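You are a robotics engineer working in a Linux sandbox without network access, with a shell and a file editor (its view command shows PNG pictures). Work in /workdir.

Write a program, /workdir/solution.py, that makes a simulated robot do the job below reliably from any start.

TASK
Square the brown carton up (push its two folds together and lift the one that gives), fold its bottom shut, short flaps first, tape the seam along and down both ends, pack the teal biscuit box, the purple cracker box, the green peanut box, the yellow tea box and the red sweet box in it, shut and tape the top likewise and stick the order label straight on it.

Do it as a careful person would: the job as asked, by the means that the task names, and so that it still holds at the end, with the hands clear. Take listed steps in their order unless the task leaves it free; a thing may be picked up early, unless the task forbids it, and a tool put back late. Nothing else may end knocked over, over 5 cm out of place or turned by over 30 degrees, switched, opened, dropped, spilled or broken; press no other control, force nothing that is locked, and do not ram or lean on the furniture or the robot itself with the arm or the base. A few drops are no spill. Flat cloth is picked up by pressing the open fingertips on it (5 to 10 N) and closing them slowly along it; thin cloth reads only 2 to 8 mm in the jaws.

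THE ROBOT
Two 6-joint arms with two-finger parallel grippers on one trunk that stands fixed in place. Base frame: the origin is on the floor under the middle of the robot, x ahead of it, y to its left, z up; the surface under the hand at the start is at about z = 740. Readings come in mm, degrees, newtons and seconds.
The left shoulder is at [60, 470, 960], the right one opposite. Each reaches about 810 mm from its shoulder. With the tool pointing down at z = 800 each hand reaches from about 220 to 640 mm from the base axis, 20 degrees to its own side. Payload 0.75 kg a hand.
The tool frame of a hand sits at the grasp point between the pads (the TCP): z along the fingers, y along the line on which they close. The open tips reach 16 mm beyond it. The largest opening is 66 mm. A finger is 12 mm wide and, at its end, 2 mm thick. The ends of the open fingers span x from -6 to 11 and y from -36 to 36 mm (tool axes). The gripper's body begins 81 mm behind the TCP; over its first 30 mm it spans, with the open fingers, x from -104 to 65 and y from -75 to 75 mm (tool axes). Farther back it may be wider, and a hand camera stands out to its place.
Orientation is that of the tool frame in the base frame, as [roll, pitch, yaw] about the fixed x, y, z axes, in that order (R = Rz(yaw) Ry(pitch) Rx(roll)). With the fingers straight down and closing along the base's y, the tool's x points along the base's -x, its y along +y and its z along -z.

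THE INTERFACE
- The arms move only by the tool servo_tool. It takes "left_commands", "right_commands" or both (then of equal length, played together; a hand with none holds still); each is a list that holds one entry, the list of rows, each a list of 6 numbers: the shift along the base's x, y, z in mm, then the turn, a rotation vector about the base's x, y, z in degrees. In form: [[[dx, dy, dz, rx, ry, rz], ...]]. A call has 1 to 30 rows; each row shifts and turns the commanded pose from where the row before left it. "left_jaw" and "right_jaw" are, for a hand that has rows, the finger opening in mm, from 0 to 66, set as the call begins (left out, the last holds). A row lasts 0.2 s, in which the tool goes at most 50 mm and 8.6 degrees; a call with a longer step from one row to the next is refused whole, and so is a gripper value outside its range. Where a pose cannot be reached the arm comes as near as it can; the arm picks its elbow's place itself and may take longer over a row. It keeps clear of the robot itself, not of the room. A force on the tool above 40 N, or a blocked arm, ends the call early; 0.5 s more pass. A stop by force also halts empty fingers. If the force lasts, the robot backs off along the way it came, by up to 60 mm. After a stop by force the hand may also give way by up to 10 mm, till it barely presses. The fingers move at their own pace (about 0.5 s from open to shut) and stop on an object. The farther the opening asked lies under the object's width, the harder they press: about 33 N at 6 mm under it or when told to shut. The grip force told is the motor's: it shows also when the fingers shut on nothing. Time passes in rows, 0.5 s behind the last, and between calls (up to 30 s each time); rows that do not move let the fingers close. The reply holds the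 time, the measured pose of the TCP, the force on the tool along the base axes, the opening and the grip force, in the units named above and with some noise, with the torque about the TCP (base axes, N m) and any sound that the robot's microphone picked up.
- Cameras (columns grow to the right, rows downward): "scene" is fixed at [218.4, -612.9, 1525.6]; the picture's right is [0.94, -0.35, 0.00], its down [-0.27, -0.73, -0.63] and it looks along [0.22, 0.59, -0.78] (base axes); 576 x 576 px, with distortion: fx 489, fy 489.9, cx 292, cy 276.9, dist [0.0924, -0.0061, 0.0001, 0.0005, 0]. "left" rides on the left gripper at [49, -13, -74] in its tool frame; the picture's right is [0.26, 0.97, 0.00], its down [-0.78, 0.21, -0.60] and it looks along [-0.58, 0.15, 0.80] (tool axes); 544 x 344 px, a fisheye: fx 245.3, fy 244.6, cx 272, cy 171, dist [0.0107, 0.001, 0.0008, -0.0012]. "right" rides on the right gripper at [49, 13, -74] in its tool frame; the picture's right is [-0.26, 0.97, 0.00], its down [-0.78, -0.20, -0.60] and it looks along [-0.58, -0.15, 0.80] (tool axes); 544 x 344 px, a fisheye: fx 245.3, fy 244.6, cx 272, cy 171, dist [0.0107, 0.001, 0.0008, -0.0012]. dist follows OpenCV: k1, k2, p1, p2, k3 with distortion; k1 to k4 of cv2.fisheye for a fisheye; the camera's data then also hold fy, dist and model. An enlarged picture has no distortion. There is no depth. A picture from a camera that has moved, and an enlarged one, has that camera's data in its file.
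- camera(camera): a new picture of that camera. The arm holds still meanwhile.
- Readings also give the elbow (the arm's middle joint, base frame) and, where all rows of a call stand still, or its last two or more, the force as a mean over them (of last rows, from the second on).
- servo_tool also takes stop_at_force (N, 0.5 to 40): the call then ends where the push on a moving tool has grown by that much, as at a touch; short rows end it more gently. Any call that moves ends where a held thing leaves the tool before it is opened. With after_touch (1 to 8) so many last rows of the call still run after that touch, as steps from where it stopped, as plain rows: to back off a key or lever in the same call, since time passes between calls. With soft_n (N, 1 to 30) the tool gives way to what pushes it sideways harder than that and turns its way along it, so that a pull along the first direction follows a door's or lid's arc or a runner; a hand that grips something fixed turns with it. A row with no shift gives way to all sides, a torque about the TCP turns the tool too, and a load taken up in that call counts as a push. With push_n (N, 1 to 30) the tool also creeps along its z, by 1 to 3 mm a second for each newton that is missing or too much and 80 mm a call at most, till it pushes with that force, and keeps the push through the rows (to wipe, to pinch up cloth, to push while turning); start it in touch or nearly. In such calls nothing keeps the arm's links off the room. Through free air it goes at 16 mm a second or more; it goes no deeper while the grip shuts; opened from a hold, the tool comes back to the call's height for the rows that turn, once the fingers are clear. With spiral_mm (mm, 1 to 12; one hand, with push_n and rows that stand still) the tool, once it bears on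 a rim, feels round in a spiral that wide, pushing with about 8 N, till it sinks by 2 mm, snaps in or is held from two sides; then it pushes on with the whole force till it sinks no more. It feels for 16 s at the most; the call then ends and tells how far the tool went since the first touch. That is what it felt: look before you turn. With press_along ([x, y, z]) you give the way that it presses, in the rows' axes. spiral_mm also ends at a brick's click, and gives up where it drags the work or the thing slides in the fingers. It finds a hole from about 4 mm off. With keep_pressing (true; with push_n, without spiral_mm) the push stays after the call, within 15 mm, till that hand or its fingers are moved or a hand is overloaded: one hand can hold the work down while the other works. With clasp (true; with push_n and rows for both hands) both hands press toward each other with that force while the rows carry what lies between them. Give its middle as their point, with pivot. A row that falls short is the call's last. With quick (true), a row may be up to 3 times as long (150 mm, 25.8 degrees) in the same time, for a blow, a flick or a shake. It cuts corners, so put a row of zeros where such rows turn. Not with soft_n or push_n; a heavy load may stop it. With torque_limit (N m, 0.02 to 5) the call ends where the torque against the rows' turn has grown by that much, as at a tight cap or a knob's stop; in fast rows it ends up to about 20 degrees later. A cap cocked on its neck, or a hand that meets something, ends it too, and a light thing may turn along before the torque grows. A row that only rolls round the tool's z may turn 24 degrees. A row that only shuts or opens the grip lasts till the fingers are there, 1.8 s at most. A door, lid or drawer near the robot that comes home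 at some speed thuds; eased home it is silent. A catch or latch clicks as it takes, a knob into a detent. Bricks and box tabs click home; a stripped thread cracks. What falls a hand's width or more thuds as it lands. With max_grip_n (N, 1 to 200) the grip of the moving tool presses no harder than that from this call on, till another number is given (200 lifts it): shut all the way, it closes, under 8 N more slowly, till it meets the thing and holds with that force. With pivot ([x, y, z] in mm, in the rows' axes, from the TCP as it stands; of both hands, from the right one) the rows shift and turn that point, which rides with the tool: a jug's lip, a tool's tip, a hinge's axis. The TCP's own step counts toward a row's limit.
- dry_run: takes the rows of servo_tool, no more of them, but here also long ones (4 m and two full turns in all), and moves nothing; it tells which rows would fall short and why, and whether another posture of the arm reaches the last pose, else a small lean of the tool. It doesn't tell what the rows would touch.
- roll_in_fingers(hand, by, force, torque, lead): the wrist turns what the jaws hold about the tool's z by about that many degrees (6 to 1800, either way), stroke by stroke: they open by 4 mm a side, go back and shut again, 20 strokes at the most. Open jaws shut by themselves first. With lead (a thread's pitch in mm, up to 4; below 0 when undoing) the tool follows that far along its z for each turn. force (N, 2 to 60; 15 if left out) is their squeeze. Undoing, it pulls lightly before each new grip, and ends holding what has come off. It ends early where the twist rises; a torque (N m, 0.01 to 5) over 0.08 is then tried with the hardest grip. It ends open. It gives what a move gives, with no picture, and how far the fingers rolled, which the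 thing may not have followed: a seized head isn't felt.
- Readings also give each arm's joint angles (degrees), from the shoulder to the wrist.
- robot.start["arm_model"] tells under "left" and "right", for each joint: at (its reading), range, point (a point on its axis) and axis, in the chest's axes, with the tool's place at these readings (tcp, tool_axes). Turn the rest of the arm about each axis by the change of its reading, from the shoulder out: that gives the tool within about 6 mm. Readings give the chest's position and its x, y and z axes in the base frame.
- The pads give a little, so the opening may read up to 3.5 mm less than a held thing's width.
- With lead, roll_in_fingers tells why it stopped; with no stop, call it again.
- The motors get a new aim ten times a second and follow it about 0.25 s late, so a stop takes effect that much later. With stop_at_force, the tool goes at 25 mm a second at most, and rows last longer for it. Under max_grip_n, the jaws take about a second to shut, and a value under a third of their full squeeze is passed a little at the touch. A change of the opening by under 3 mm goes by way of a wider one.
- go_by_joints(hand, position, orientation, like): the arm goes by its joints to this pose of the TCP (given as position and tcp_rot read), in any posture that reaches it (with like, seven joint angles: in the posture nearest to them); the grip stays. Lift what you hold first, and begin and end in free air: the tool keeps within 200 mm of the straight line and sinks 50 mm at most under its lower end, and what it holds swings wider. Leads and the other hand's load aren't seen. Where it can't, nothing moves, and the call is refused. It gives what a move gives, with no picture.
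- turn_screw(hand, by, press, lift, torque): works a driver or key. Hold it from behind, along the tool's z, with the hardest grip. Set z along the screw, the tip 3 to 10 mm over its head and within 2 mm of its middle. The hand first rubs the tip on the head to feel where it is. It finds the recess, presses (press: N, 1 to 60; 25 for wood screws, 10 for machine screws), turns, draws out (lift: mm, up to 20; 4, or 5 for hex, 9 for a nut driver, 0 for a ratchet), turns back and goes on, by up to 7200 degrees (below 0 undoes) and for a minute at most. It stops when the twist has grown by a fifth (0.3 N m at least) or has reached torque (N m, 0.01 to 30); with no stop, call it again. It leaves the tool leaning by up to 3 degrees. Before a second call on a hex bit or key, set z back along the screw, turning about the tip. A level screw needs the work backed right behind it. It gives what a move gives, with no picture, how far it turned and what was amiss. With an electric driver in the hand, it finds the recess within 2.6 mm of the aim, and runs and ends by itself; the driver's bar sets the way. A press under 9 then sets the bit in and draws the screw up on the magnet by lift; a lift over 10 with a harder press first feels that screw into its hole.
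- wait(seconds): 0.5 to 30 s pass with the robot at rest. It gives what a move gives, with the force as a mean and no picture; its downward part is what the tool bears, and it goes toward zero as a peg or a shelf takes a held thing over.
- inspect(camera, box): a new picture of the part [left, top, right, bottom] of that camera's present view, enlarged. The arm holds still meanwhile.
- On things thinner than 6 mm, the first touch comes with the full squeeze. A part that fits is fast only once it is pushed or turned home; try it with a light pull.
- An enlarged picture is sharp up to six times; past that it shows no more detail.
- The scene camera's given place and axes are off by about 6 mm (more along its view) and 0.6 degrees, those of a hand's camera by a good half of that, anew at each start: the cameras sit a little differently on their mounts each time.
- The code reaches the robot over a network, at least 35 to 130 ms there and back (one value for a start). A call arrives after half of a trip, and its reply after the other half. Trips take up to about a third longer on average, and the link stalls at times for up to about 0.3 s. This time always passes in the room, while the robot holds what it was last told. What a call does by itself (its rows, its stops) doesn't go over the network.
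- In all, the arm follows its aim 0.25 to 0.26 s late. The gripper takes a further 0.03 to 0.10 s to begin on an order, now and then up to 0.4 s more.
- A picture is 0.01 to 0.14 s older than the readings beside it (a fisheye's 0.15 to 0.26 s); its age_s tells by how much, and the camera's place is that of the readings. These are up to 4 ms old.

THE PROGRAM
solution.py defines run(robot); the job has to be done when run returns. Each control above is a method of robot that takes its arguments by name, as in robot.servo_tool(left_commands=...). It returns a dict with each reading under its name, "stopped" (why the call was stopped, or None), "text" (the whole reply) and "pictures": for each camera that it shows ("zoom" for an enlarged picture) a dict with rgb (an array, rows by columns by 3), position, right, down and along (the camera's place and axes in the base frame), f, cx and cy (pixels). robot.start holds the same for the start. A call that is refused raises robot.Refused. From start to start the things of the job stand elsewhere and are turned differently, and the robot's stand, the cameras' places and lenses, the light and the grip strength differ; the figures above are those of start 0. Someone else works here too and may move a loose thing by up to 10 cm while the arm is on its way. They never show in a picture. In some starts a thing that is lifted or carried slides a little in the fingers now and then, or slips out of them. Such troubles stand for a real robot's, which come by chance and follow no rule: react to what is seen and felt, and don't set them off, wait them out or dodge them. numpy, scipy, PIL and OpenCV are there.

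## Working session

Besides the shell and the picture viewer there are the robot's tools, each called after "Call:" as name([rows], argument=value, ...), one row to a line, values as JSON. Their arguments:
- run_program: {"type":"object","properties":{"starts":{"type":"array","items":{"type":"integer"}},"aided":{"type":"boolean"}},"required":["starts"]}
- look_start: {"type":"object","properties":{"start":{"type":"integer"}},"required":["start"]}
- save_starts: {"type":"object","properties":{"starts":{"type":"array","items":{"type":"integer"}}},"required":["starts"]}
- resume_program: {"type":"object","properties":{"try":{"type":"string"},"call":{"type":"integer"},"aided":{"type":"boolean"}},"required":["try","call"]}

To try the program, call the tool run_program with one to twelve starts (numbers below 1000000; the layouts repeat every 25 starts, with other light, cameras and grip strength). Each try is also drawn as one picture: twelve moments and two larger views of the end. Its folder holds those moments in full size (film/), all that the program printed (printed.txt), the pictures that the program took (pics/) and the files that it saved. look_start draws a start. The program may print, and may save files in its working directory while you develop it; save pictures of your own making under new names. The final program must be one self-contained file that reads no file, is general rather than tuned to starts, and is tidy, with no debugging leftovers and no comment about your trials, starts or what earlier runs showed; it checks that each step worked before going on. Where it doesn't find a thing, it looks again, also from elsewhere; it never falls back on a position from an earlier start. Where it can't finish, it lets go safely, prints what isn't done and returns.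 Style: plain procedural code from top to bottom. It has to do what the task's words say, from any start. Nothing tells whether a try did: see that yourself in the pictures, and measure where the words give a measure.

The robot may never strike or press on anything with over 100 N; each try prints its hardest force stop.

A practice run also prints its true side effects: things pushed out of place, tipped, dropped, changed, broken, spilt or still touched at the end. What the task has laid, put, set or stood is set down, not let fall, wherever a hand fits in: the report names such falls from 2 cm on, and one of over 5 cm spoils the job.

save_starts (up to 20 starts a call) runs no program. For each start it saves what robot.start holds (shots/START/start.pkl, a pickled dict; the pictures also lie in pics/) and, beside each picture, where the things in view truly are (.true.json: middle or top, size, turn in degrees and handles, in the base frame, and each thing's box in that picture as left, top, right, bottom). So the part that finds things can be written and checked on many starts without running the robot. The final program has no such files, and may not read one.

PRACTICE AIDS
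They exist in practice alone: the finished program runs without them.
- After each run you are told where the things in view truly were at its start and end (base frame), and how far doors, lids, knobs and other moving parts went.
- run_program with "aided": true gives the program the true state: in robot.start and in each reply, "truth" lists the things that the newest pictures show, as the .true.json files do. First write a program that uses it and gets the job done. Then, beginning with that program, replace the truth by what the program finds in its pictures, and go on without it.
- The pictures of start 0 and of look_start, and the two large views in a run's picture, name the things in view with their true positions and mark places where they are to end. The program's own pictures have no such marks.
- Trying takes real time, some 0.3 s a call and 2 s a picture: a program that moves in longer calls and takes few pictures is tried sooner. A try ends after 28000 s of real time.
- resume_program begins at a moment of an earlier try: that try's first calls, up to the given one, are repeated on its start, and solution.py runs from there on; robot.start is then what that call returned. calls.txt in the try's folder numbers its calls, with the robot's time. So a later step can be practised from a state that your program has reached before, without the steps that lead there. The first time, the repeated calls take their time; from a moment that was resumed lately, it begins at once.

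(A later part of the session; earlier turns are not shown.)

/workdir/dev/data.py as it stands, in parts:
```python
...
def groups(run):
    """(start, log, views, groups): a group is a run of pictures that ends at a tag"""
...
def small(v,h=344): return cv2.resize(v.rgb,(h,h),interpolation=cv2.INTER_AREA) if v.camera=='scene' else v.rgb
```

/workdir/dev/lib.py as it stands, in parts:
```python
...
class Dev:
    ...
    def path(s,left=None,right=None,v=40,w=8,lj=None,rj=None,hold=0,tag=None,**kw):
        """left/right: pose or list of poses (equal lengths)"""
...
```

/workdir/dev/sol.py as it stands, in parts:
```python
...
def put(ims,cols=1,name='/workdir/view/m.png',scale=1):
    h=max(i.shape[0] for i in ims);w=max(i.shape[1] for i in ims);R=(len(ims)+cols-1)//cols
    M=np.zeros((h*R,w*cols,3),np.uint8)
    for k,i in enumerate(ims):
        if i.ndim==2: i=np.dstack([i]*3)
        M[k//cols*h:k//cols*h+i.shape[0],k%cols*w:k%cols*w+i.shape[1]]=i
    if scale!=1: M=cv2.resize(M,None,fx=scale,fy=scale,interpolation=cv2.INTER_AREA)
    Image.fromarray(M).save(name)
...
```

```bash
cd /workdir; cat src/80_pack.py src/85_label.py src/88_places.py
```

```text
# ---------------------------------------------------------------- packing

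GRIP_DEPTH, GRIP_INSET, PACK_TILT = 10, 15, 26


def box_grasp(name, turn, along, tilt, roll=0, depth=GRIP_DEPTH):
    """The tool pose in a box's frame."""
    return pose(R=rz(turn)) @ tip(vec(along, 0, S.sizes[name][2] / 2 - depth), aim(0, tilt, roll))


def from_above(T, cost=0.0, **more):
    return option([shifted(T, UP * 55 - T[:3, 2] * 15), T], cost, **more)


def packing_grasps(name, T):
    grasps = [(box_grasp(name, turn, S.sizes[name][0] / 2 - GRIP_INSET, tilt), tilt) for turn in (0, 180) for tilt in (14, 20, 26)]
    return [from_above(T @ grasp, (tilt - 14) / 3, grasp=grasp) for grasp, tilt in grasps]


def jaw_for(name):
    return min(66, S.sizes[name][1] + 20)


def holds_box(arm, name):
    return -5 < opening(arm) - S.sizes[name][1] < 3


def has_moved(before, now):
    return norm(difference(before, now) / (12, 12, 4, 6, 6, 6)) > 1


def pick_box(arm, name, options):
    """Grips the box in the best of these ways and lifts it. Tells whether the hand has it."""
    expected = S.boxes[name]
    best = approach(arm, options, jaw_for(name), f"the {name} box", [name])
    rise = best.way[0][:3, 3] - best.way[1][:3, 3]
    found = find_box(name)
    if has_moved(expected, found):
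        return False
    T = found @ best.grasp
    run_way(arm, [shifted(T, rise), shifted(T, UP * 20)])
    settle(arm)
    run_way(arm, T, speed=10)
    if (where(arm) - T)[2, 3] < 5:
        settle(arm)
        run_way(arm, goal(arm), 0, hold=3)
    mark("gripped")
    if holds_box(arm, name):
        S.grasp, to_tool = best.grasp, inverse(best.grasp)
        S.load[arm] = load_of([block(to_tool, S.sizes[name])], 1, to_tool[:3, 3])
        run_way(arm, shifted(T, rise), speed=18)
        mark("lifted")
    if holds_box(arm, name):
        del S.room[name]
        return True
    S.load[arm] = EMPTY
    run_way(arm, goal(arm), 66, hold=2)
    run_way(arm, shifted(T, rise), speed=18)
    return False


def put_box(arm, name, places):
    best = approach(arm, places, opening(arm), f"a place for the {name} box", least=-2)
    T = best.way[1]
    run_way(arm, shifted(T, UP * 12))
    settle(arm)
    run_way(arm, shifted(T, -UP), speed=8, hold=1)
    run_way(arm, goal(arm), jaw_for(name), hold=2)
    S.load[arm] = EMPTY
    run_way(arm, best.way[0], speed=20)
    note_box(name, T @ inverse(S.grasp))


def packer_for(name, T, packers, least):
    """The arm that can grip a box lying so in the way that packing needs, if there is one."""
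    ranked = [(best.score, arm) for arm in packers if (best := choose(arm, packing_grasps(name, T), jaw_for(name), [name, *ARMS], least=5))]
    return max(ranked)[1] if ranked and max(ranked)[0] > least else None


def handy_places(name, carrier, packers):
    """Places on the table from which the box can be packed, the likeliest first."""
    places = []
    for arm, x, y, swing in itertools.product(packers, range(345, 630, 35), range(-330, 340, 35), (0, -25, 25)):
        reach = [norm((x, y) - SHOULDER[a][:2]) for a in (arm, carrier)]
        T = on_table(x, y, heading((x, y) - SHOULDER[arm][:2]) + swing, S.sizes[name][2] / 2)
        if max(reach) < 690 and y < S.leftmost and (room := free_round(name, [block(T, S.sizes[name])])) > 20:
            places.append((sum(max(0, r - 540) for r in reach) + abs(swing) - 2 * min(room, 50), T))
    return (T for _, T in sorted(places, key=lambda place: place[0]) if packer_for(name, T, packers, 16))


def any_grasps(name, T):
    grasps = [(box_grasp(name, turn, along * S.sizes[name][0], tilt, roll, 14), tilt / 15 + abs(along) * 4)
              for turn in (0, 180) for along in (0, -0.3) for tilt in (0, 18, 34, 48) for roll in (0, 180)]
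    return [from_above(T @ grasp, cost, grasp=grasp) for grasp, cost in grasps]


def carry_nearer(name, packers):
    """Carries the box to a handy place, if a hand can grip it where it lies."""
    ranked = [(best.score, arm, best) for arm in ARMS for grasp in any_grasps(name, S.boxes[name])
              if (best := choose(arm, [grasp], jaw_for(name), [name, *ARMS], least=5))]
    places = {arm: list(itertools.islice(handy_places(name, arm, packers), 80)) for arm in {entry[1] for entry in ranked}}
    for _, arm, grasp in sorted(ranked, key=lambda entry: -entry[0]):
        ends = [from_above(T @ pose(R=rz(turn)) @ grasp.grasp, k / 5) for k, T in enumerate(places[arm]) for turn in (0, 180)]
        end = choose(arm, ends, jaw_for(name), [name, *ARMS], least=8)
        if end:
            park(ARMS[arm == "left"])
            if pick_box(arm, name, [option(grasp.way, grasp=grasp.grasp)]):
                put_box(arm, name, [option(end.way)])
            return True
    return False


def nearer_arm(name):
    return min(ARMS, key=lambda arm: norm(S.boxes[name][:3, 3] - SHOULDER[arm]))


def can_grip(name, T):
    return any(choose(arm, any_grasps(name, T), jaw_for(name), [name, *ARMS], least=5) for arm in ARMS)


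def pulling_options(name):
    """The fingertips pull the box by its top towards the nearer shoulder. Pressed well behind its front edge, it does not roll."""
    T, size, shoulder = S.boxes[name], S.sizes[name], SHOULDER[nearer_arm(name)]
    home, options = heading(shoulder - T[:3, 3]), []
    for way_off, distance in itertools.product((0, -25, 25, -50, 50, -75, 75), (45, 80, 120)):
        way = rz(home + way_off)[:, 0]
        room = free_round(name, [block(shifted(T, way * distance * t), size) for t in (0.25, 0.5, 0.75, 1)])
        left_over = norm((T[:3, 3] + way * distance - shoulder)[:2])
        if room > 6 and left_over > 400:
            to_edge = 1 / np.abs(2 * way @ T[:3, :2] / size[:2]).max()
            spot = way * np.clip(to_edge - 0.9 * size[2], 6 - to_edge, 10) + UP * size[2] / 2
            cost = max(left_over - 540, 0) / 4 - min(room, 25) / 2 + distance / 20 - 30 * can_grip(name, shifted(T, way * distance))
            for swing, tilt in itertools.product((0, -20, 20), (30, 42, 54)):
                press = tip(T[:3, 3] + spot, aim(home + 180 + swing, tilt))
                end = shifted(press, way * distance)
                options.append(option([shifted(press, UP * 35), press, end, shifted(end, UP * 45)], cost + abs(swing) / 10))
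    return options


def best_pull(name):
    return choose(nearer_arm(name), pulling_options(name), 16, [name, *ARMS])


def pull_nearer(name):
    """Pulls the box nearer, if a hand can do that."""
    arm, best, expected = nearer_arm(name), best_pull(name), S.boxes[name]
    if not best:
        return False
    park(ARMS[arm == "left"])
    travel(arm, best.first, 16)
    if has_moved(expected, find_box(name)):
        return True
    _, press, end, away = (shifted(T, (S.boxes[name] - expected)[:3, 3]) for T in best.way)
    run_way(arm, shifted(press, UP * 12))
    settle(arm)
    run_way(arm, [press, pressing(press, -UP * 6)], speed=6, hold=1)
    mark("pressed")
    run_way(arm, pressing(end, -UP * 6), speed=10, hold=1)
    mark("dragged")
    run_way(arm, [end, away], speed=15)
    note_box(name, shifted(S.boxes[name], (end - press)[:3, 3]))
    find_box(name)
    return True


def take_box():
    """Picks up the next box, after moving boxes or the carton where that is needed. Returns the box's name and the arm."""
    names = [name for name in BOXES if name not in S.packed]
    for _ in range(14):
        packers = packers_of(S.carton)
        for group in (names[:-1], names[-1:]) if packers else ():
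            name, arm = next(((name, arm) for name in group if (arm := packer_for(name, S.boxes[name], packers, 10))), (None, None))
            if name:
                park(ARMS[arm == "left"])
                if pick_box(arm, name, packing_grasps(name, S.boxes[name])):
                    return name, arm
                break
            if any(carry_nearer(name, packers) for name in group) or any(map(pull_nearer, group)):
                break
        else:
            park(*ARMS)
            slide_carton(packing_place(S.carton, can_slide))
            park(*ARMS)
            find_carton()
    raise Trouble("no further box could be picked up")


def in_carton(carton, u, z):
    """The hand leans across the carton, so that its two cameras pass the long flaps."""
    return carton.pose @ tip(vec(u, -44, z), ry(-u / 5) @ aim(-90, PACK_TILT))


def packers_of(carton):
    way = [in_carton(carton, *place) for place in ((0, 262), (-37, 102), (-37, 57), (37, 57), (37, 102))]
    return [arm for arm in ARMS if choose(arm, [option(way)], 50, ["carton", *ARMS], least=0)]


def slot(widths):
    """For the last of the boxes with these widths: where along the carton it is lowered, how far it pushes and where it stays.

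    The hand fits only into the middle, so each box is lowered there and pushes the one before it aside. The fifth goes on top.
    """
    first, second, third = (widths + [0, 0])[:3]
    right, left = max(-37, first + second / 2 - 108.5), min(37, 108.5 - second - third / 2)
    gaps = [(right - second / 2 + face) / 2 for face in (34 - second / 2, left - 1 - third / 2)]
    return ((-30,) * 3, (29, right, 34), (gaps[0], left, left - 1), (gaps[1],) * 3, (0,) * 3)[len(widths) - 1]


def pack_box():
    name, arm = take_box()
    carton = find_carton()
    lowered, pushed, stays = slot([S.sizes[box][1] for box in S.packed + [name]])
    floor = 8 + (max(S.sizes[box][2] for box in S.packed[2:]) if len(S.packed) == 4 else 0)
    height = max(57, floor + 2 - apply(in_carton(standing(np.eye(4), 0), 0, 0), S.load[arm].points)[:, 2].min())
    way = [in_carton(carton, u, z) for u, z in ((0, 262), (lowered, height + 45), (lowered, height))]
    approach(arm, [option(way)], opening(arm), "the carton", ["carton"], least=-2)
    settle(arm, within=4)
    run_way(arm, way[1], speed=20)
    settle(arm)
    mark("in")
    run_way(arm, way[2], speed=8)
    mark("down")
    if pushed != lowered:
        run_way(arm, in_carton(carton, pushed, height), speed=8, hold=1)
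        mark("pushed")
        run_way(arm, in_carton(carton, stays, height), speed=12)
    run_way(arm, goal(arm), opening(arm) + 12, hold=2)
    S.load[arm] = EMPTY
    S.packed.append(name)
    mark("released")
    run_way(arm, [in_carton(carton, stays, height + 45), in_carton(carton, 0, 235)], speed=25)


# ---------------------------------------------------------------- labelling

PINCH, LABEL_PITCH, LABEL_ASIDE = 13, 26, 34
FREE_LENGTH = LABEL[0] - PINCH


def pinch(T, along, above, roll):
    """The fingers close one above the other, pointing along the x of this frame."""
    return T @ tip(vec(along, 0, above), aim(0, 90 - LABEL_PITCH, roll))


def peeling_options(L):
    places = ((-45, 2), (0, 2), (-2, 18), (-18, 65), (-30, 110))
    return [option([pinch(L, PINCH - LABEL[0] / 2 + along, above, roll) for along, above in places], roll=roll) for roll in (90, -90)]


def label_place(carton):
    return carton.pose @ pose((0, LABEL_ASIDE, HEIGHT))


def laying_options(carton, roll):
    """The label's hanging end touches first; the fingers then swing down round that end."""
    arc = [(LABEL[0] / 2 - math.sqrt((FREE_LENGTH - 1.5) ** 2 - min(above, 64) ** 2), above) for above in (110, 72, 64, 48, 32, 20, 12)]
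    return [option([pinch(label_place(carton), *place, roll) for place in arc + [(-70, 14), (-90, 60)]])]


def dab(carton, along, above, tilt):
    return label_place(carton) @ tip(vec(along, 0, above), aim(180, tilt))


def dabbing_options(carton):
    places = ((0, 70), (0, 0), (48, 0), (-48, 0))
    return [option([dab(carton, *place, tilt) for place in places], abs(tilt - 42) / 4, tilt=tilt) for tilt in (34, 42, 50, 58)]


def fetch_label():
    roll = approach("right", peeling_options(S.label), 24, "the label", ["feeder"]).roll
    before, at, *away = next(o.way for o in peeling_options(find_label()) if o.roll == roll)
    run_way("right", before)
    settle("right")
    run_way("right", at, speed=10)
    settle("right")
    run_way("right", at, 0, hold=3)
    mark("pinched")
    run_way("right", away, speed=8)
    hanging = block(inverse(at) @ shifted(S.label, vec(0, 0, -30)), (100, 76, 64))
    S.load["right"] = load_of([hanging], 0, np.zeros(3))
    mark("peeled")
    return roll


def stick_label(roll):
    carton = find_carton()
    _, ready, *arc, out, away = approach("right", laying_options(carton, roll), 0, "the carton's top", ["carton"], least=-5).way
    run_way("right", ready)
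    settle("right")
    mark("ready")
    run_way("right", arc, speed=5, hold=2)
    S.load["right"] = EMPTY
    mark("laid")
    tilt = approach("left", dabbing_options(carton), 44, "the label", ["carton", "right"]).tilt

    def press(along):
        run_way("left", [dab(carton, along, 10, tilt), pressing(dab(carton, along, 0, tilt), -UP * 10)], speed=10, hold=2)

    press(0)
    mark("held")
    run_way("right", shifted(arc[-1], UP * 4), 8, hold=2)
    run_way("right", out, speed=5)
    mark("out")
    run_way("right", away)
    park("right")
    for before, along in itertools.pairwise((0, -17, -34, -50, 17, 34, 50)):
        run_way("left", dab(carton, before, 12, tilt), speed=15)
        press(along)
    run_way("left", dab(carton, 50, 70, tilt))
    mark("dabbed")


# ---------------------------------------------------------------- where the carton should stand

CLOSING_TURNS, SQUARE_TURNS = (130, 136, 142, 148), (80, 90, 100)


def task(arm, options, jaw, ignore=("carton",), load=EMPTY):
    best = choose(arm, options, jaw, [*ignore, *ARMS], load, least=0)
    return best.score if best else -math.inf


def rating(carton, tasks):
    """The score of the hardest of the tasks if the carton stood so."""
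    noted, S.room["carton"], worst = S.room["carton"], carton_blocks(carton), math.inf
    for score in tasks(carton):
        worst = min(worst, score)
        if worst == -math.inf:
            break
    S.room["carton"] = noted
    return worst


def taping_tasks(carton):
    yield task("right", taping_options(carton), 22, ("carton", "gun"), SEATED_GUN)
    yield task("left", steadying_options(carton), 0)
    yield task("left", holding_options(carton), 62)
    yield task("right", gun_options(S.gun_home), 50, ("gun", "table"))


def closing_tasks(carton):
    """Folding the flaps turns the carton a little and draws it towards the robot."""
    yield from taping_tasks(carton)
    for side in (NEAR, FAR):
        yield task("right", long_flap_options(carton, side), 36)
    for side in (LEFT_END, RIGHT_END):
        yield task("right", short_flap_options(carton, side), 66)
    for turn in (-4, 4):
        yield max(min(taping_tasks(standing(carton.pose @ pose((0, 15, 0), rz(turn)), carton.legs))), 5)


def packing_tasks(carton):
    """Better the more boxes can be packed from where they lie, and if the carton can be closed on the spot."""
    packers = packers_of(carton)
    direct = packers and [name for name in BOXES if name in S.room and packer_for(name, S.boxes[name], packers, 10)]
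    yield 10 * len(direct) + 10 * len(packers) + 0.6 * max(0, rating(carton, closing_tasks)) if packers else -math.inf


def labelling_tasks(carton):
    yield task("left", dabbing_options(carton), 44)
    yield max(min(task("right", laying_options(carton, peeling.roll), 0), task("right", [peeling], 24, ("feeder",)))
              for peeling in peeling_options(S.label))


def best_place(start, turns, shape, tasks, can_bring, preferred=None):
    """The best place for the tasks among those that the carton, with these legs and flaps, can be brought to."""
    rated = []
    for x, y, turn in itertools.product((375, 395, 415, 435), range(-270, 131, 20), turns):
        carton = standing(on_table(x, y, turn), *shape)
        room = free_round("carton", carton_blocks(carton))
        if room > 15 and y < S.leftmost - 60:
            bonus = min(room, 45) / 4 - norm((carton.pose - start)[:3, 3]) / 70 - abs(x - 410) / 12
            rated.append((rating(carton, tasks) + bonus, carton.pose))
    ranked = (place for score, place in sorted(rated, key=lambda entry: -entry[0]) if score > -math.inf and can_bring(place))
    best = next(ranked, None)
    if best is None:
        raise Trouble("there is no good place for the carton")
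    return next(filter(preferred, itertools.islice(itertools.chain([best], ranked), 25)), best) if preferred else best


def can_clasp(poses, drivers, low=60, wide=HALF_WIDE):
    """Whether the hands can take the carton through these poses, in which it reaches this low and this wide."""
    swept = [b for C in poses[1:] for b in placed(C, [between((-HALF_LONG, -wide, -low), (HALF_LONG, wide, 0))])]
    return free_round("carton", swept) > 0 and task("left", drivers, 60) > 0 and task("right", pivot_options(poses), 0) > -8


def standing_place(tube):
    return best_place(tube.pose, CLOSING_TURNS, (LEGS,), closing_tasks, lambda place: task("right", standing_options(tube, place), 50) > 0)


def can_turn_over(carton, place):
    return can_clasp(turning_over(carton.pose, place, 0)[:-2], driver_options(carton.pose, place), 125, 105)


def can_slide(carton, place):
    return norm(difference(carton.pose, place)) > 15 and can_clasp(*sliding_options(carton, place))


def boxes_within_reach(place):
    """Whether the hands get at all boxes, one after the other, if the open carton stands there."""
    noted, S.room = S.room, {**S.room, "carton": carton_blocks(standing(place, 0))}
    while name := next((name for name in BOXES if name in S.room and (can_grip(name, S.boxes[name]) or best_pull(name))), None):
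        del S.room[name]
    left_over, S.room = BOXES.keys() & S.room.keys(), noted
    return not left_over


def packing_place(carton, can_bring):
    return best_place(carton.pose, CLOSING_TURNS + SQUARE_TURNS, (0,), packing_tasks, functools.partial(can_bring, carton), boxes_within_reach)


def make_room_for(tasks, turns):
    """Shoves the carton to a better place, unless the tasks can be done where it stands."""
    carton = find_carton()
    if rating(carton, tasks) < 4:
        park(*ARMS)
        slide_carton(best_place(carton.pose, turns, (carton.legs, carton.flaps), tasks, functools.partial(can_slide, carton)))
        park(*ARMS)
```

```bash
cd /workdir; cat exp/full.py dev/stubs.py dev/tail.py dev/data.py dev/sol.py /tmp/v1.py tools/build.py
```

```text
import traceback, time
ALL = {}
OUT = open(f'/tmp/mm{sys.argv[1]}' if 'G' in globals() or __import__('os').getcwd() == '/tmp' else 'marks.txt', 'w')
_print = print
def print(*a, **k): _print(*a, **k, file=OUT, flush=True)
_note = note
def note(r):
    _note(r); ALL.update(TRUTH)
def which_start():
    D = pickle.load(open('/workdir/dev/layouts.pkl', 'rb'))
    if MOCK[0]: return int(sys.argv[1]) % 25
    return min(D, key=lambda n: sum(norm(D[n]['boxes'][k.split()[0]][:3, 3] - t['centre']) for k, t in ALL.items() if k.endswith('box')))
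def find_everything():
    n = which_start(); layout_room(n); S.layout = n
    if MOCK[0]: choose_parking(S.scene.pose[:3, 3], S.label[1, 3] + 145); return park(*ARMS)
    choose_parking(S.scene.pose[:3, 3], S.label[1, 3] + 145)
    views = survey(S.label[1, 3] + 145); b = calibrate(views)
    _print('layout', n, 'inliers', np.bincount(b.view[b.errors < 1.2]))
    print(*S.offset.values(), *S.mount.values(), S.scene_error)
    S.scene = look('scene')
    for k in BOXES: find_box(k)
    find_label(); S.gun_home = find_gun(); note_neighbours(S.gun)
_find_box, _find_gun, _find_label, _find_tube, _find_carton = find_box, find_gun, find_label, find_tube, find_carton
def tagged(tag):
    if not MOCK[0]: LOG[-1][3]['tag'] = tag
def find_box(name):
    if not MOCK[0]: views_of(S.boxes[name][:3, 3], 260); tagged(name)
    return _find_box(name)
def find_gun():
    if not MOCK[0]: views_of(S.gun[:3, 3], 400); tagged('gun')
    return _find_gun()
def find_label():
    if not MOCK[0]: views_of(S.label[:3, 3], 240); tagged('label')
    return _find_label()
def find_tube():
    if not MOCK[0]: views_of(apply(S.tube.pose, (0, -60, 40)), 540); tagged('tube')
    t = _find_tube(); print('tube', t.pose[:2, 3], round(turn_of(t.pose)), t.angle); return t
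def find_carton():
    if not MOCK[0]: views_of(apply(S.carton.pose, (0, 0, S.carton.legs + 80)), 440); tagged('carton')
    return _find_carton()
def find_gun_in_hand():
    if MOCK[0]: return GUN_HELD
    look('right'); look('left'); close_up(apply(where('right'), S.load['right'].centre), 400); tagged('held gun')
    if 'red tape gun' not in TRUTH: return GUN_HELD
    G = gshow(); held = pose((G[0, 3], -17.7, G[2, 3]), ry(-heading((-G[2, 2], G[0, 2]))) @ aim(0, 0, 180)); S.load['right'] = gun_load(held)
    return held
def check_tape():
    c = find_carton()
    for arm, side in (('left', 1), ('right', -1)):
        v = peer(apply(c.pose, (side * HALF_LONG, 0, c.legs + HEIGHT - 25)), c.pose[:3, 0] * side, [arm]); tagged('tape end'); print('peer', arm, len(v)); park(arm)
def cb(tag):
    if tag == 'lifted': look(next(a for a in ARMS if S.load[a].blocks)); tagged('held box')
    if tag == 'peeled': look('right'); close_up(where('right')[:3, 3], 300); tagged('held label')
    if tag == 'released': close_up(apply(S.carton.pose, (0, 0, 90)), 400); look(next(a for a in ARMS if not parked(a))); tagged('released')
    if any(k.endswith('wall') for k in TRUTH) and 'carton' not in vars(S): t = true_tube(); print('     wall', round(t.angle), t.pose[:2, 3], round(turn_of(t.pose)))
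    if tag in ('released',): bshow()
MARK.append(cb)
def logged(name):
    f = globals()[name]
    def g(*a, **k):
        print(f'== {name} {[x for x in a if isinstance(x, (str, int))]} call {len(LOG)} t {S.reading["time_s"]}')
        STAGE[0] = name
        r = f(*a, **k)
        if name.endswith('place'): print('   ->', r[:2, 3], round(turn_of(r)))
        return r
    globals()[name] = g
STAGE, GIVE = [''], [0]
_lfo = left_fold_options
def left_fold_options(tube, give, middle): GIVE[0] = give; return _lfo(tube, give, middle)
for name in ('square_up clear_left_fold drag_tube stand_up best_place fold_short_flap fold_long_flap hold_flaps fetch_gun tape_seam put_gun_back turn_over slide_carton '
             'pack_box pick_box put_box pull_nearer fetch_label stick_label').split(): logged(name)
_touch_down, _finger_distance = touch_down, finger_distance
def touch_down(t): return dict.fromkeys(t, 0) if MOCK[0] else _touch_down(t)
FD = [400]
def finger_distance():
    FD[0] -= 3
    return FD[0] if MOCK[0] else _finger_distance()
def guarded(f, *a):
    try: f(*a); _print('done', S.reading['time_s'], 'cpu', round(time.process_time()))
    except Exception as e:
        traceback.print_exc(file=OUT); _print('FAILED in', STAGE[0], 'call', len(LOG), 't', S.reading['time_s'], repr(e))
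    if not MOCK[0]: close_up(apply(S.carton.pose if 'carton' in vars(S) else S.tube.pose, (0, 0, 90)), 480)
_run = run
def run(robot):
    if not MOCK[0]: note(robot.start)
    guarded(_run, robot)


# ======== truth stubs
def mark(tag):
    if MOCK[0]: return
    W = S.carton.pose if 'carton' in vars(S) else np.eye(4)
    show(tag, [a for a in ARMS if not parked(a)], W)
    if MARK: MARK[0](tag)
MARK = []
def refresh():
    if not MOCK[0]: call('inspect', camera='scene', box=[0, 0, 576, 576]) if False else None
def true_carton():
    K = carton_truth(); W = work(K); legs = LEGS if K[2, 0] < 0 else 0; end = 'bottom' if legs else 'top'; c = standing(W, legs)
    for k, v in TRUTH.items():
        if end + ' flap' in k:
            p = apply(inverse(W), v['pivot']); c.flaps[(LEFT_END if p[0] > 0 else RIGHT_END) if abs(p[0]) > abs(p[1]) else (NEAR if p[1] > 0 else FAR)] = v['now']
    return c
def find_carton():
    if MOCK[0]: return S.carton
    kshow(); return note_carton(true_carton())
def true_box(name):
    t = next((v for k, v in TRUTH.items() if k.startswith(name) and k.endswith('box')), None)
    return t and pose(t['centre'], rz(t['yaw']))
def find_box(name):
    T = None if MOCK[0] else true_box(name)
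    return S.boxes[name] if T is None else note_box(name, T)
def bshow():
    if MOCK[0]: return
    W = true_carton().pose
    print('   boxes', ' '.join(f"{k.split()[0]} {apply(inverse(W), v['centre']).round().astype(int)} y{wrap(v['yaw'] - turn_of(W) - 90, 180):.0f} t{v['tilt']}" for k, v in TRUTH.items() if k.endswith('box') and norm(apply(inverse(W), v['centre'])[:2]) < 130))
def stub_room(start):
    T = {}
    for f in glob.glob(f'/workdir/shots/{start % 25}/pics/*.true.json'):
        j = __import__('json').load(open(f)); T.update({t['name']: t for t in (j if isinstance(j, list) else j['things'])})
    S.room, S.boxes = furniture(), {}
    for k, t in T.items():
        if k.endswith('box'): note_box(k.split()[0], pose(t['centre'], rz(t['yaw'])))
    t = T['order label']; note_label(pose(t['centre'], rz(t['yaw'] + 90)))
    return T
def mock_width(arm):
    p = apply(goal(arm), FINGERTIP)
    for name, blocks in S.room.items():
        if (name in BOXES or name == 'gun') and distances(p[None], stacked(blocks)).min() < -3: return 22 if name == 'gun' else BOXES[name][1] - 2
    return 0
def find_gun():
    t = None if MOCK[0] else TRUTH.get('red tape gun')
    return S.gun if t is None else note_gun(pose(t['centre'], rz(t['yaw'])))
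def why(arm, options, jaw, ignore=(), load=EMPTY, n=8):
    other = ARMS[arm == 'left']; room = {**S.room, other: arm_blocks(other, S.q[other], opening(other))}; out = []
    for k, o in enumerate(options):
        best = None
        for q in solutions(arm, o.way[0]):
            path = follow(arm, q, o.way)
            if path and (best is None or ease(path) > ease(best)): best = path
        if best is None:
            out.append((-99, f'{k}: no path; reachable ' + ''.join('y' if solutions(arm, T) else 'n' for T in o.way))); continue
        P = np.array(best); c = {name: min(clearance(arm, q, stacked(b), jaw, load) for q in best) for name, b in room.items() if name not in ignore}
        out.append((ease(best), f"{k}: ease {ease(best):.0f} q {P.min(0).round().astype(int)}..{P.max(0).round().astype(int)} " + ' '.join(f'{a} {b:.0f}' for a, b in c.items() if b < 16)))
    for e, t in sorted(out, key=lambda x: -x[0])[:n]: print('   ', t)
_approach = approach
def approach(arm, options, jaw, what, ignore=(), least=3):
    try: return _approach(arm, options, jaw, what, ignore, least)
    except Trouble as e:
        if 'cannot get at' in str(e): why(arm, options, jaw, ignore, S.load[arm])
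        raise
def find_label():
    t = None if MOCK[0] else TRUTH.get('order label')
    return S.label if t is None else note_label(pose(t['centre'], rz(t['yaw'] + 90)))
def lshow():
    t = None if MOCK[0] else TRUTH.get('order label')
    if t: print('     label', apply(inverse(S.carton.pose), t['centre']), 'yaw', round(wrap(t['yaw'] + 90 - turn_of(S.carton.pose))), t['tilt'], t['foot_top_z'])
def true_tube():
    walls = {k: v for k, v in TRUTH.items() if k.endswith('wall')}
    if not walls: print('no wall in truth'); return S.tube
    k, b = next(iter(walls.items())); ax = vec(*b['axis']); yaw = heading(ax if ax[0] > 0 else -ax)
    angle = 180 - b['now'] if k == 'back wall' else b['now']
    if 'brown carton' in TRUTH: return SimpleNamespace(pose=on_table(*TRUTH['brown carton']['centre'][:2], TRUTH['brown carton']['yaw'] + 90), angle=angle)
    y = {'back wall': -150 * cos(angle), 'left wall': 110 - 75 * cos(angle) + 1.75 * sin(angle), 'right wall': -110 - 75 * cos(angle) - 1.75 * sin(angle)}[k]
    return SimpleNamespace(pose=on_table(*b['centre'][:2], yaw) @ pose((0, -y, 0)), angle=angle)
def find_tube():
    return S.tube if MOCK[0] else note_tube(true_tube())
def layout_room(n):
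    d = pickle.load(open('/workdir/dev/layouts.pkl', 'rb'))[n % 25]
    S.room, S.boxes, S.sizes, S.packed = furniture(), {}, dict(BOXES), []
    for k, T in d['boxes'].items(): note_box(k, T)
    note_label(d['L']); S.gun_home = note_gun(d['G']); note_neighbours(d['G']); note_tube(SimpleNamespace(pose=d['F'], angle=2))
    S.leftmost = max(T[1, 3] for T in S.boxes.values()) + 10
    return d
def idle(n):
    S.offset, S.mount, S.trim, S.slack = ({arm: np.zeros(6) for arm in ARMS} for _ in range(4)); S.scene_error = np.zeros(6)
    S.load = dict.fromkeys(ARMS, EMPTY); S.q = {a: PARK.copy() for a in ARMS}; S.parking = dict(S.q); S.reading = {a + '_gripper_width': 66 for a in ARMS}
    return layout_room(n)


# ======== dev tail
import atexit, pickle, glob, copy, sys
np.set_printoptions(precision=1, suppress=True, linewidth=200)
LOG = []
TRUTH = {}
MOCK = [False]
_call = call
def snapshot(): return {k: v if k in ('scene', 'load', 'looks') and not isinstance(v, dict) else dict(v) if k in ('room', 'load', 'looks') else copy.deepcopy(v) for k, v in vars(S).items() if k not in ('robot', 'views', 'bundle')}
def note(r):
    if 'truth' in r:
        TRUTH.clear(); TRUTH.update({t['name'].replace('brown carton ', ''): t for t in r['truth']})
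def call(name, **kw):
    r = _call(name, **kw); note(r); LOG.append((name, kw, {**r, 'pictures': {k: {a: b for a, b in p.items() if a != 'rgb'} for k, p in r.get('pictures', {}).items()}}, snapshot()))
    if r.get('stopped'): print(f'  [{len(LOG)}] STOP', r['stopped'])
    return r
def save_log():
    if not MOCK[0] and hasattr(S, 'robot'): pickle.dump((FIRST[0] or S.robot.start, LOG), open('log2.pkl', 'wb'))
FIRST = [None]
atexit.register(save_log)
def resume(robot, run, n):
    st, log = pickle.load(open(logfile(run), 'rb'))
    FIRST[0] = st; LOG[:] = log[:n]; vars(S).update(copy.deepcopy(log[n - 1][3])); S.robot = robot
    for e in LOG: note(e[2])
    vars(S).setdefault('load', dict.fromkeys(ARMS, EMPTY))
    if log[n - 1][2].get('stopped'):
        for a in ARMS:
            if a + '_commands' in log[n - 1][1]: restart_from_reading(a)
    if MOCK[0]: robot.sync(S, LOG)
def show(tag='', arms=ARMS, W=np.eye(4)):
    if MOCK[0]: return
    o = f"[{len(LOG)}] {tag}"
    for a in arms:
        T = where(a); Wi = inverse(W); p = apply(Wi, apply(T, FINGERTIP)); g = apply(Wi, apply(goal(a), FINGERTIP))
        o += f" |{a[0].upper()} {p.round().astype(int)} e{(p - g).round().astype(int)} r{norm(difference(goal(a), T)[3:]):.0f} F{(Wi[:3, :3] @ felt(a)).round().astype(int)} w{opening(a):.0f}"
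    for l in S.reading['text'].split('\n'):
        if not l.startswith(('time_s', 'left_', 'right_', 'chest', 'left joints', 'right joints', 'stops so far', 'stopped')) and l.strip(): o += ' >>' + l[:160]
    print(o)

def logfile(run, name='log2.pkl'): return (glob.glob(f'/workdir/runs/{run}/{name}') or sorted(glob.glob(f'/workdir/runs/{run}*/{name}')))[0]
def resume_old(robot, run, n):
    st, log = pickle.load(open(logfile(run, 'log.pkl'), 'rb'))
    vars(S).update(pickle.load(open(logfile('044_start2'), 'rb'))[1][-1][3]); S.robot = robot; FIRST[0] = st
    for name, kw, r, cmd in log[:n]:
        note(r)
        if 'left_position' in r: S.reading = r
    for a in ARMS: restart_from_reading(a)
    S.command = {a: log[n - 1][3][a].copy() for a in ARMS}
    LOG[:] = [(name, kw, r, snapshot()) for name, kw, r, cmd in log[:n]]
    if MOCK[0]: robot.sync(S, LOG)
KP = {'brown carton': (0, 0, -76.75), 'back wall': (0, 0, 76.75), 'left wall': (0, 111.75, 0), 'right wall': (0, -111.75, 0)}
for _e, _s in (('bottom', -1), ('top', 1)):
    KP.update({f'front {_e} flap': (_s * 55.5, 0, -76.75), f'back {_e} flap': (_s * 55.5, 0, 76.75), f'left {_e} flap': (_s * 51.5, 111.75, 0), f'right {_e} flap': (_s * 51.5, -111.75, 0)})
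def carton_truth():
    """x: towards the top end, y: towards the left wall, z: towards the back wall"""
    a = np.array([KP[k] for k in TRUTH if k in KP], float); b = np.array([v['pivot'] if 'flap' in k else v['centre'] for k, v in TRUTH.items() if k in KP], float)
    R = Rotation.align_vectors(b - b.mean(0), a - a.mean(0))[0].as_matrix()
    return pose(b.mean(0) - R @ a.mean(0), R)
def work(K):
    u = K[:3, 1] * vec(1, 1, 0); u = unit(u if u[1] > 0 else -u)
    return pose(vec(K[0, 3], K[1, 3], 740), rz(heading(u)))
def kshow():
    K = carton_truth()
    if not MOCK[0]:
        print(f'  K{len(LOG)}', K[:3, 3].round(), 'up', round(-K[2, 0], 2), 'h', round(heading(K[:3, 1])), ' '.join(f"{''.join(w[0] for w in k.split()) if 'wall' in k else k.split()[0][:2]+k.split()[1][0].upper()}={v['now']:.0f}" for k, v in sorted(TRUTH.items()) if 'now' in v and ('wall' in k and k[0] == 'b' or 'flap' in k and abs(v['now']) > 2.5)))
    return K
SCENE = []
def zoom(p, size=400):
    if not SCENE:
        st = FIRST[0] or S.robot.start; SCENE.append(as_view('scene', st['pictures']['scene']))
    v = SCENE[0]; v.pose = stepped(v.given, S.scene_error)
    uv = project(v, p); h = min(size / 2 * v.focal[0] / norm(np.asarray(p) - v.pose[:3, 3]), 287)
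    u, w = np.clip(uv, h, 576 - h)
    return as_view('scene', call('inspect', camera='scene', box=[int(u - h), int(w - h), int(u + h), int(w + h)])['pictures']['zoom'])
_spell = spell_out
def spell_out(starts, paths, speed, turn):
    rows = _spell(starts, paths, speed, turn)
    for a in rows if MOCK[0] and 'room' in vars(S) and not QUIET[0] else ():
        o = ''; other = ARMS[a == 'left']
        for name, blocks in {**S.room, **({} if other in rows else {other: arm_blocks(other, S.q[other], opening(other))})}.items():
            st = stacked(blocks); c = min(clearance(a, r[0], st, opening(a), S.load[a]) for r in rows[a])
            if c < 8 and not (name == 'carton' and c > -1.9 and c < 8 and any(norm(r[1]) for r in rows[a])): o += f' {name} {c:.0f}'
        if o: print(f'   call {len(LOG) + 1} {a}:{o}')
    return rows
QUIET = [False]
def gun_truth():
    t = TRUTH['red tape gun']; c = vec(*t['centre']); v = c - vec(*t['handles'][0]); y = where('right')[:3, 1] * np.sign(GUN_HELD[1, 1])
    x = unit(v - y * (v @ y))
    return pose(c, np.column_stack([x, y, np.cross(x, y)]))
def gshow():
    if MOCK[0] or 'red tape gun' not in TRUTH: return S.grasp
    G = inverse(gun_truth()) @ where('right'); print('  tool in gun', G[:3, 3], 'beta', round(heading((-G[2, 2], G[0, 2]))), {k: v for k, v in TRUTH['red tape gun'].items() if k in ('yaw', 'tilt')}); return G
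from sol import *
RUNS=['077_start1','077_start2','077_start6','077_start24']+[f'078_start{n}' for n in (2,3,6,9,11,15,24)]
def groups(run):
    """(start, log, views, groups): a group is a run of pictures that ends at a tag"""
    st,log=getlog(run); V=logviews(log,log[-1][3],run); G=[]; cur=[]
    for v in V:
        if cur and v.n!=cur[-1].n+1: cur=[]
        cur.append(v)
        if 'tag' in v.state:
            t={}
            for w in cur: t.update({x['name'].replace('brown carton ',''):x for x in w.truth or []})
            G.append(SimpleNamespace(tag=v.state['tag'],views=cur,state=v.state,truth=t,n=v.n,run=run)); cur=[]
    return st,log,V,G
def small(v,h=344): return cv2.resize(v.rgb,(h,h),interpolation=cv2.INTER_AREA) if v.camera=='scene' else v.rgb
"""from sol import * : the program's functions for offline work"""
import glob as _g
for _f in sorted(_g.glob('/workdir/src/*.py'))+['/workdir/dev/tail.py','/workdir/dev/stubs.py']: exec(compile(open(_f).read(),_f,'exec'))
MOCK[0]=True
from PIL import Image
import json,time
def put(ims,cols=1,name='/workdir/view/m.png',scale=1):
    h=max(i.shape[0] for i in ims);w=max(i.shape[1] for i in ims);R=(len(ims)+cols-1)//cols
    M=np.zeros((h*R,w*cols,3),np.uint8)
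    for k,i in enumerate(ims):
        if i.ndim==2: i=np.dstack([i]*3)
        M[k//cols*h:k//cols*h+i.shape[0],k%cols*w:k%cols*w+i.shape[1]]=i
    if scale!=1: M=cv2.resize(M,None,fx=scale,fy=scale,interpolation=cv2.INTER_AREA)
    Image.fromarray(M).save(name)
def getlog(run): return pickle.load(open(logfile(run),'rb'))
def logviews(log,final=None,run=None):
    """views of all pictures in a log; final = state whose calibration to use"""
    V=[];files=sorted((f for f in _g.glob(f'/workdir/runs/{run}/pics/*.png') if '/000_' not in f),key=lambda f:int(f.split('/')[-1].split('_')[0]))
    for n,(name,kw,r,st) in enumerate(log):
        if name in('camera','inspect'):
            vars(S).update(st)
            if final: vars(S).update({k:copy.deepcopy(final[k]) for k in('offset','mount','scene_error')})
            key=kw['camera'] if name=='camera' else 'zoom';pic=dict(r['pictures'][key])
            if 'rgb' not in pic: pic['rgb']=np.array(Image.open(files[len(V)]).convert('RGB'))
            v=as_view(kw['camera'],pic);v.n=n+1;v.truth=r.get('truth');v.state=st;V.append(v)
    return V
import sys; sys.path.insert(0,'/workdir/dev')
from sol import *
run=sys.argv[1]; st,log=getlog(run); V=logviews(log,log[-1][3],run)
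def tag(v):
    for k in range(v.n-1,len(log)):
        if log[k][0] not in('camera','inspect'): return None
        if 'tag' in log[k][3]: return log[k][3]['tag']
for v in V: v.tag=tag(v)
sel=[v for v in V if v.tag in sys.argv[2].split(',')][int(sys.argv[3]):int(sys.argv[4])]
print([(v.n,v.camera,v.tag) for v in sel])
put([cv2.resize(v.rgb,(344,344),interpolation=cv2.INTER_AREA) if v.camera=='scene' else v.rgb for v in sel],int(sys.argv[5]),scale=float(sys.argv[6]))
"""build.py [exp file]: solution.py = src/* (+ dev tail + experiment)"""
import sys,glob
src=''.join(open(f).read() for f in sorted(glob.glob('/workdir/src/*.py')))
if len(sys.argv)>1: src+=open('/workdir/dev/tail.py').read()+open('/workdir/dev/stubs.py').read()+'\n\n'+open(sys.argv[1]).read()
open('/workdir/solution.py','w').write(src)
```

```bash
cd /workdir; timeout 200 python3 /tmp/v1.py 078_start24 "tape end,held box,held label,released" 0 16 4 0.7
```

```text
[(258, 'left', 'tape end'), (262, 'right', 'tape end'), (292, 'left', 'held box'), (300, 'scene', 'released'), (301, 'left', 'released'), (344, 'left', 'held box'), (354, 'scene', 'released'), (355, 'left', 'released'), (366, 'left', 'held box'), (379, 'scene', 'released'), (380, 'left', 'released'), (396, 'left', 'held box'), (410, 'left', 'held box'), (419, 'scene', 'released'), (420, 'left', 'released'), (440, 'left', 'held box')]
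```

View /workdir/view/m.png

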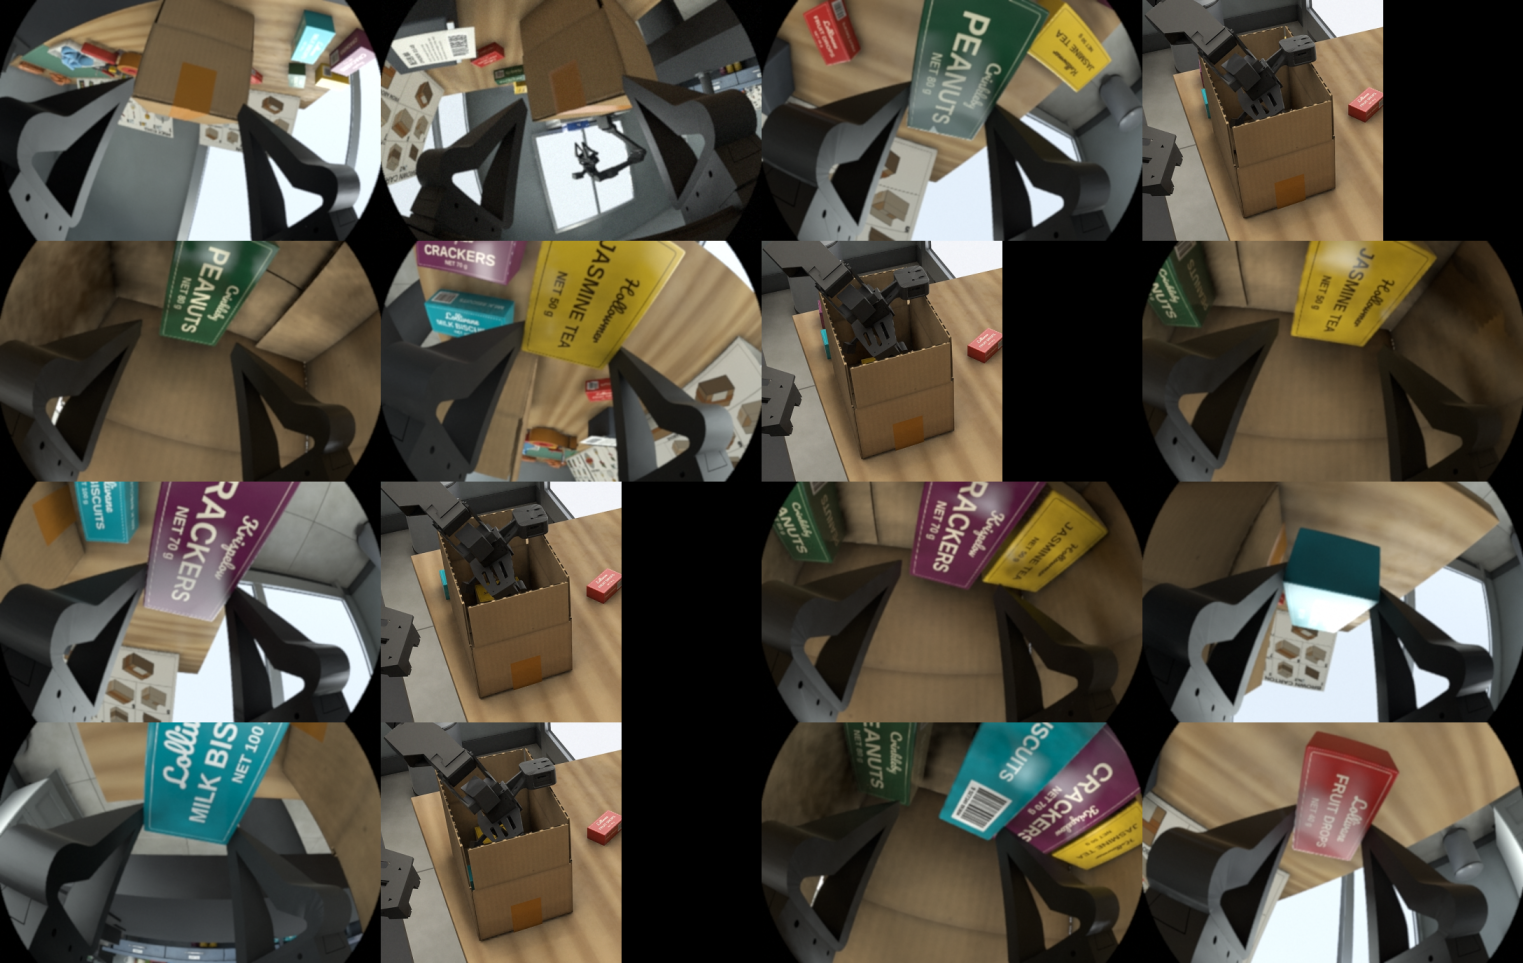

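```bash
cd /workdir; timeout 200 python3 /tmp/v1.py 078_start24 "gun,label,held gun,held label,tube" 0 200 4 0.7 | tr -d "' "; cat > /tmp/v2.py <<'E'
import sys; sys.path.insert(0,'/workdir/dev')
from data import *
st,log,V,G=groups(sys.argv[1])
ns=[int(a) for a in sys.argv[4:]]
put([small(v) for v in V if v.n in ns],int(sys.argv[2]),scale=float(sys.argv[3]))
E
```

```text
[(37,scene,label),(38,right,gun),(39,scene,gun),(40,right,tube),(41,scene,tube),(46,right,tube),(47,scene,tube),(52,right,tube),(53,scene,tube),(58,right,tube),(59,scene,tube),(64,right,tube),(65,scene,tube),(70,right,tube),(71,scene,tube),(76,right,tube),(77,scene,tube),(109,right,tube),(110,scene,tube),(111,right,tube),(112,scene,tube),(194,left,gun),(195,right,gun),(196,scene,gun),(202,right,heldgun),(203,left,heldgun),(204,scene,heldgun),(208,right,heldgun),(209,left,heldgun),(210,scene,heldgun),(217,right,heldgun),(218,left,heldgun),(219,scene,heldgun),(230,right,heldgun),(231,left,heldgun),(232,scene,heldgun),(529,left,gun),(530,right,gun),(531,scene,gun),(538,right,heldgun),(539,left,heldgun),(540,scene,heldgun),(544,right,heldgun),(545,left,heldgun),(546,scene,heldgun),(553,right,heldgun),(554,left,heldgun),(555,scene,heldgun),(570,right,heldgun),(571,left,heldgun),(572,scene,heldgun),(629,right,label),(630,scene,label),(637,right,heldlabel),(638,scene,heldlabel)]
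```

```bash
cd /workdir; timeout 200 python3 /tmp/v2.py 078_start24 3 0.9 195 196 202 204 208 217 629 630 637 638 40 109
```

```text
(no output)
```

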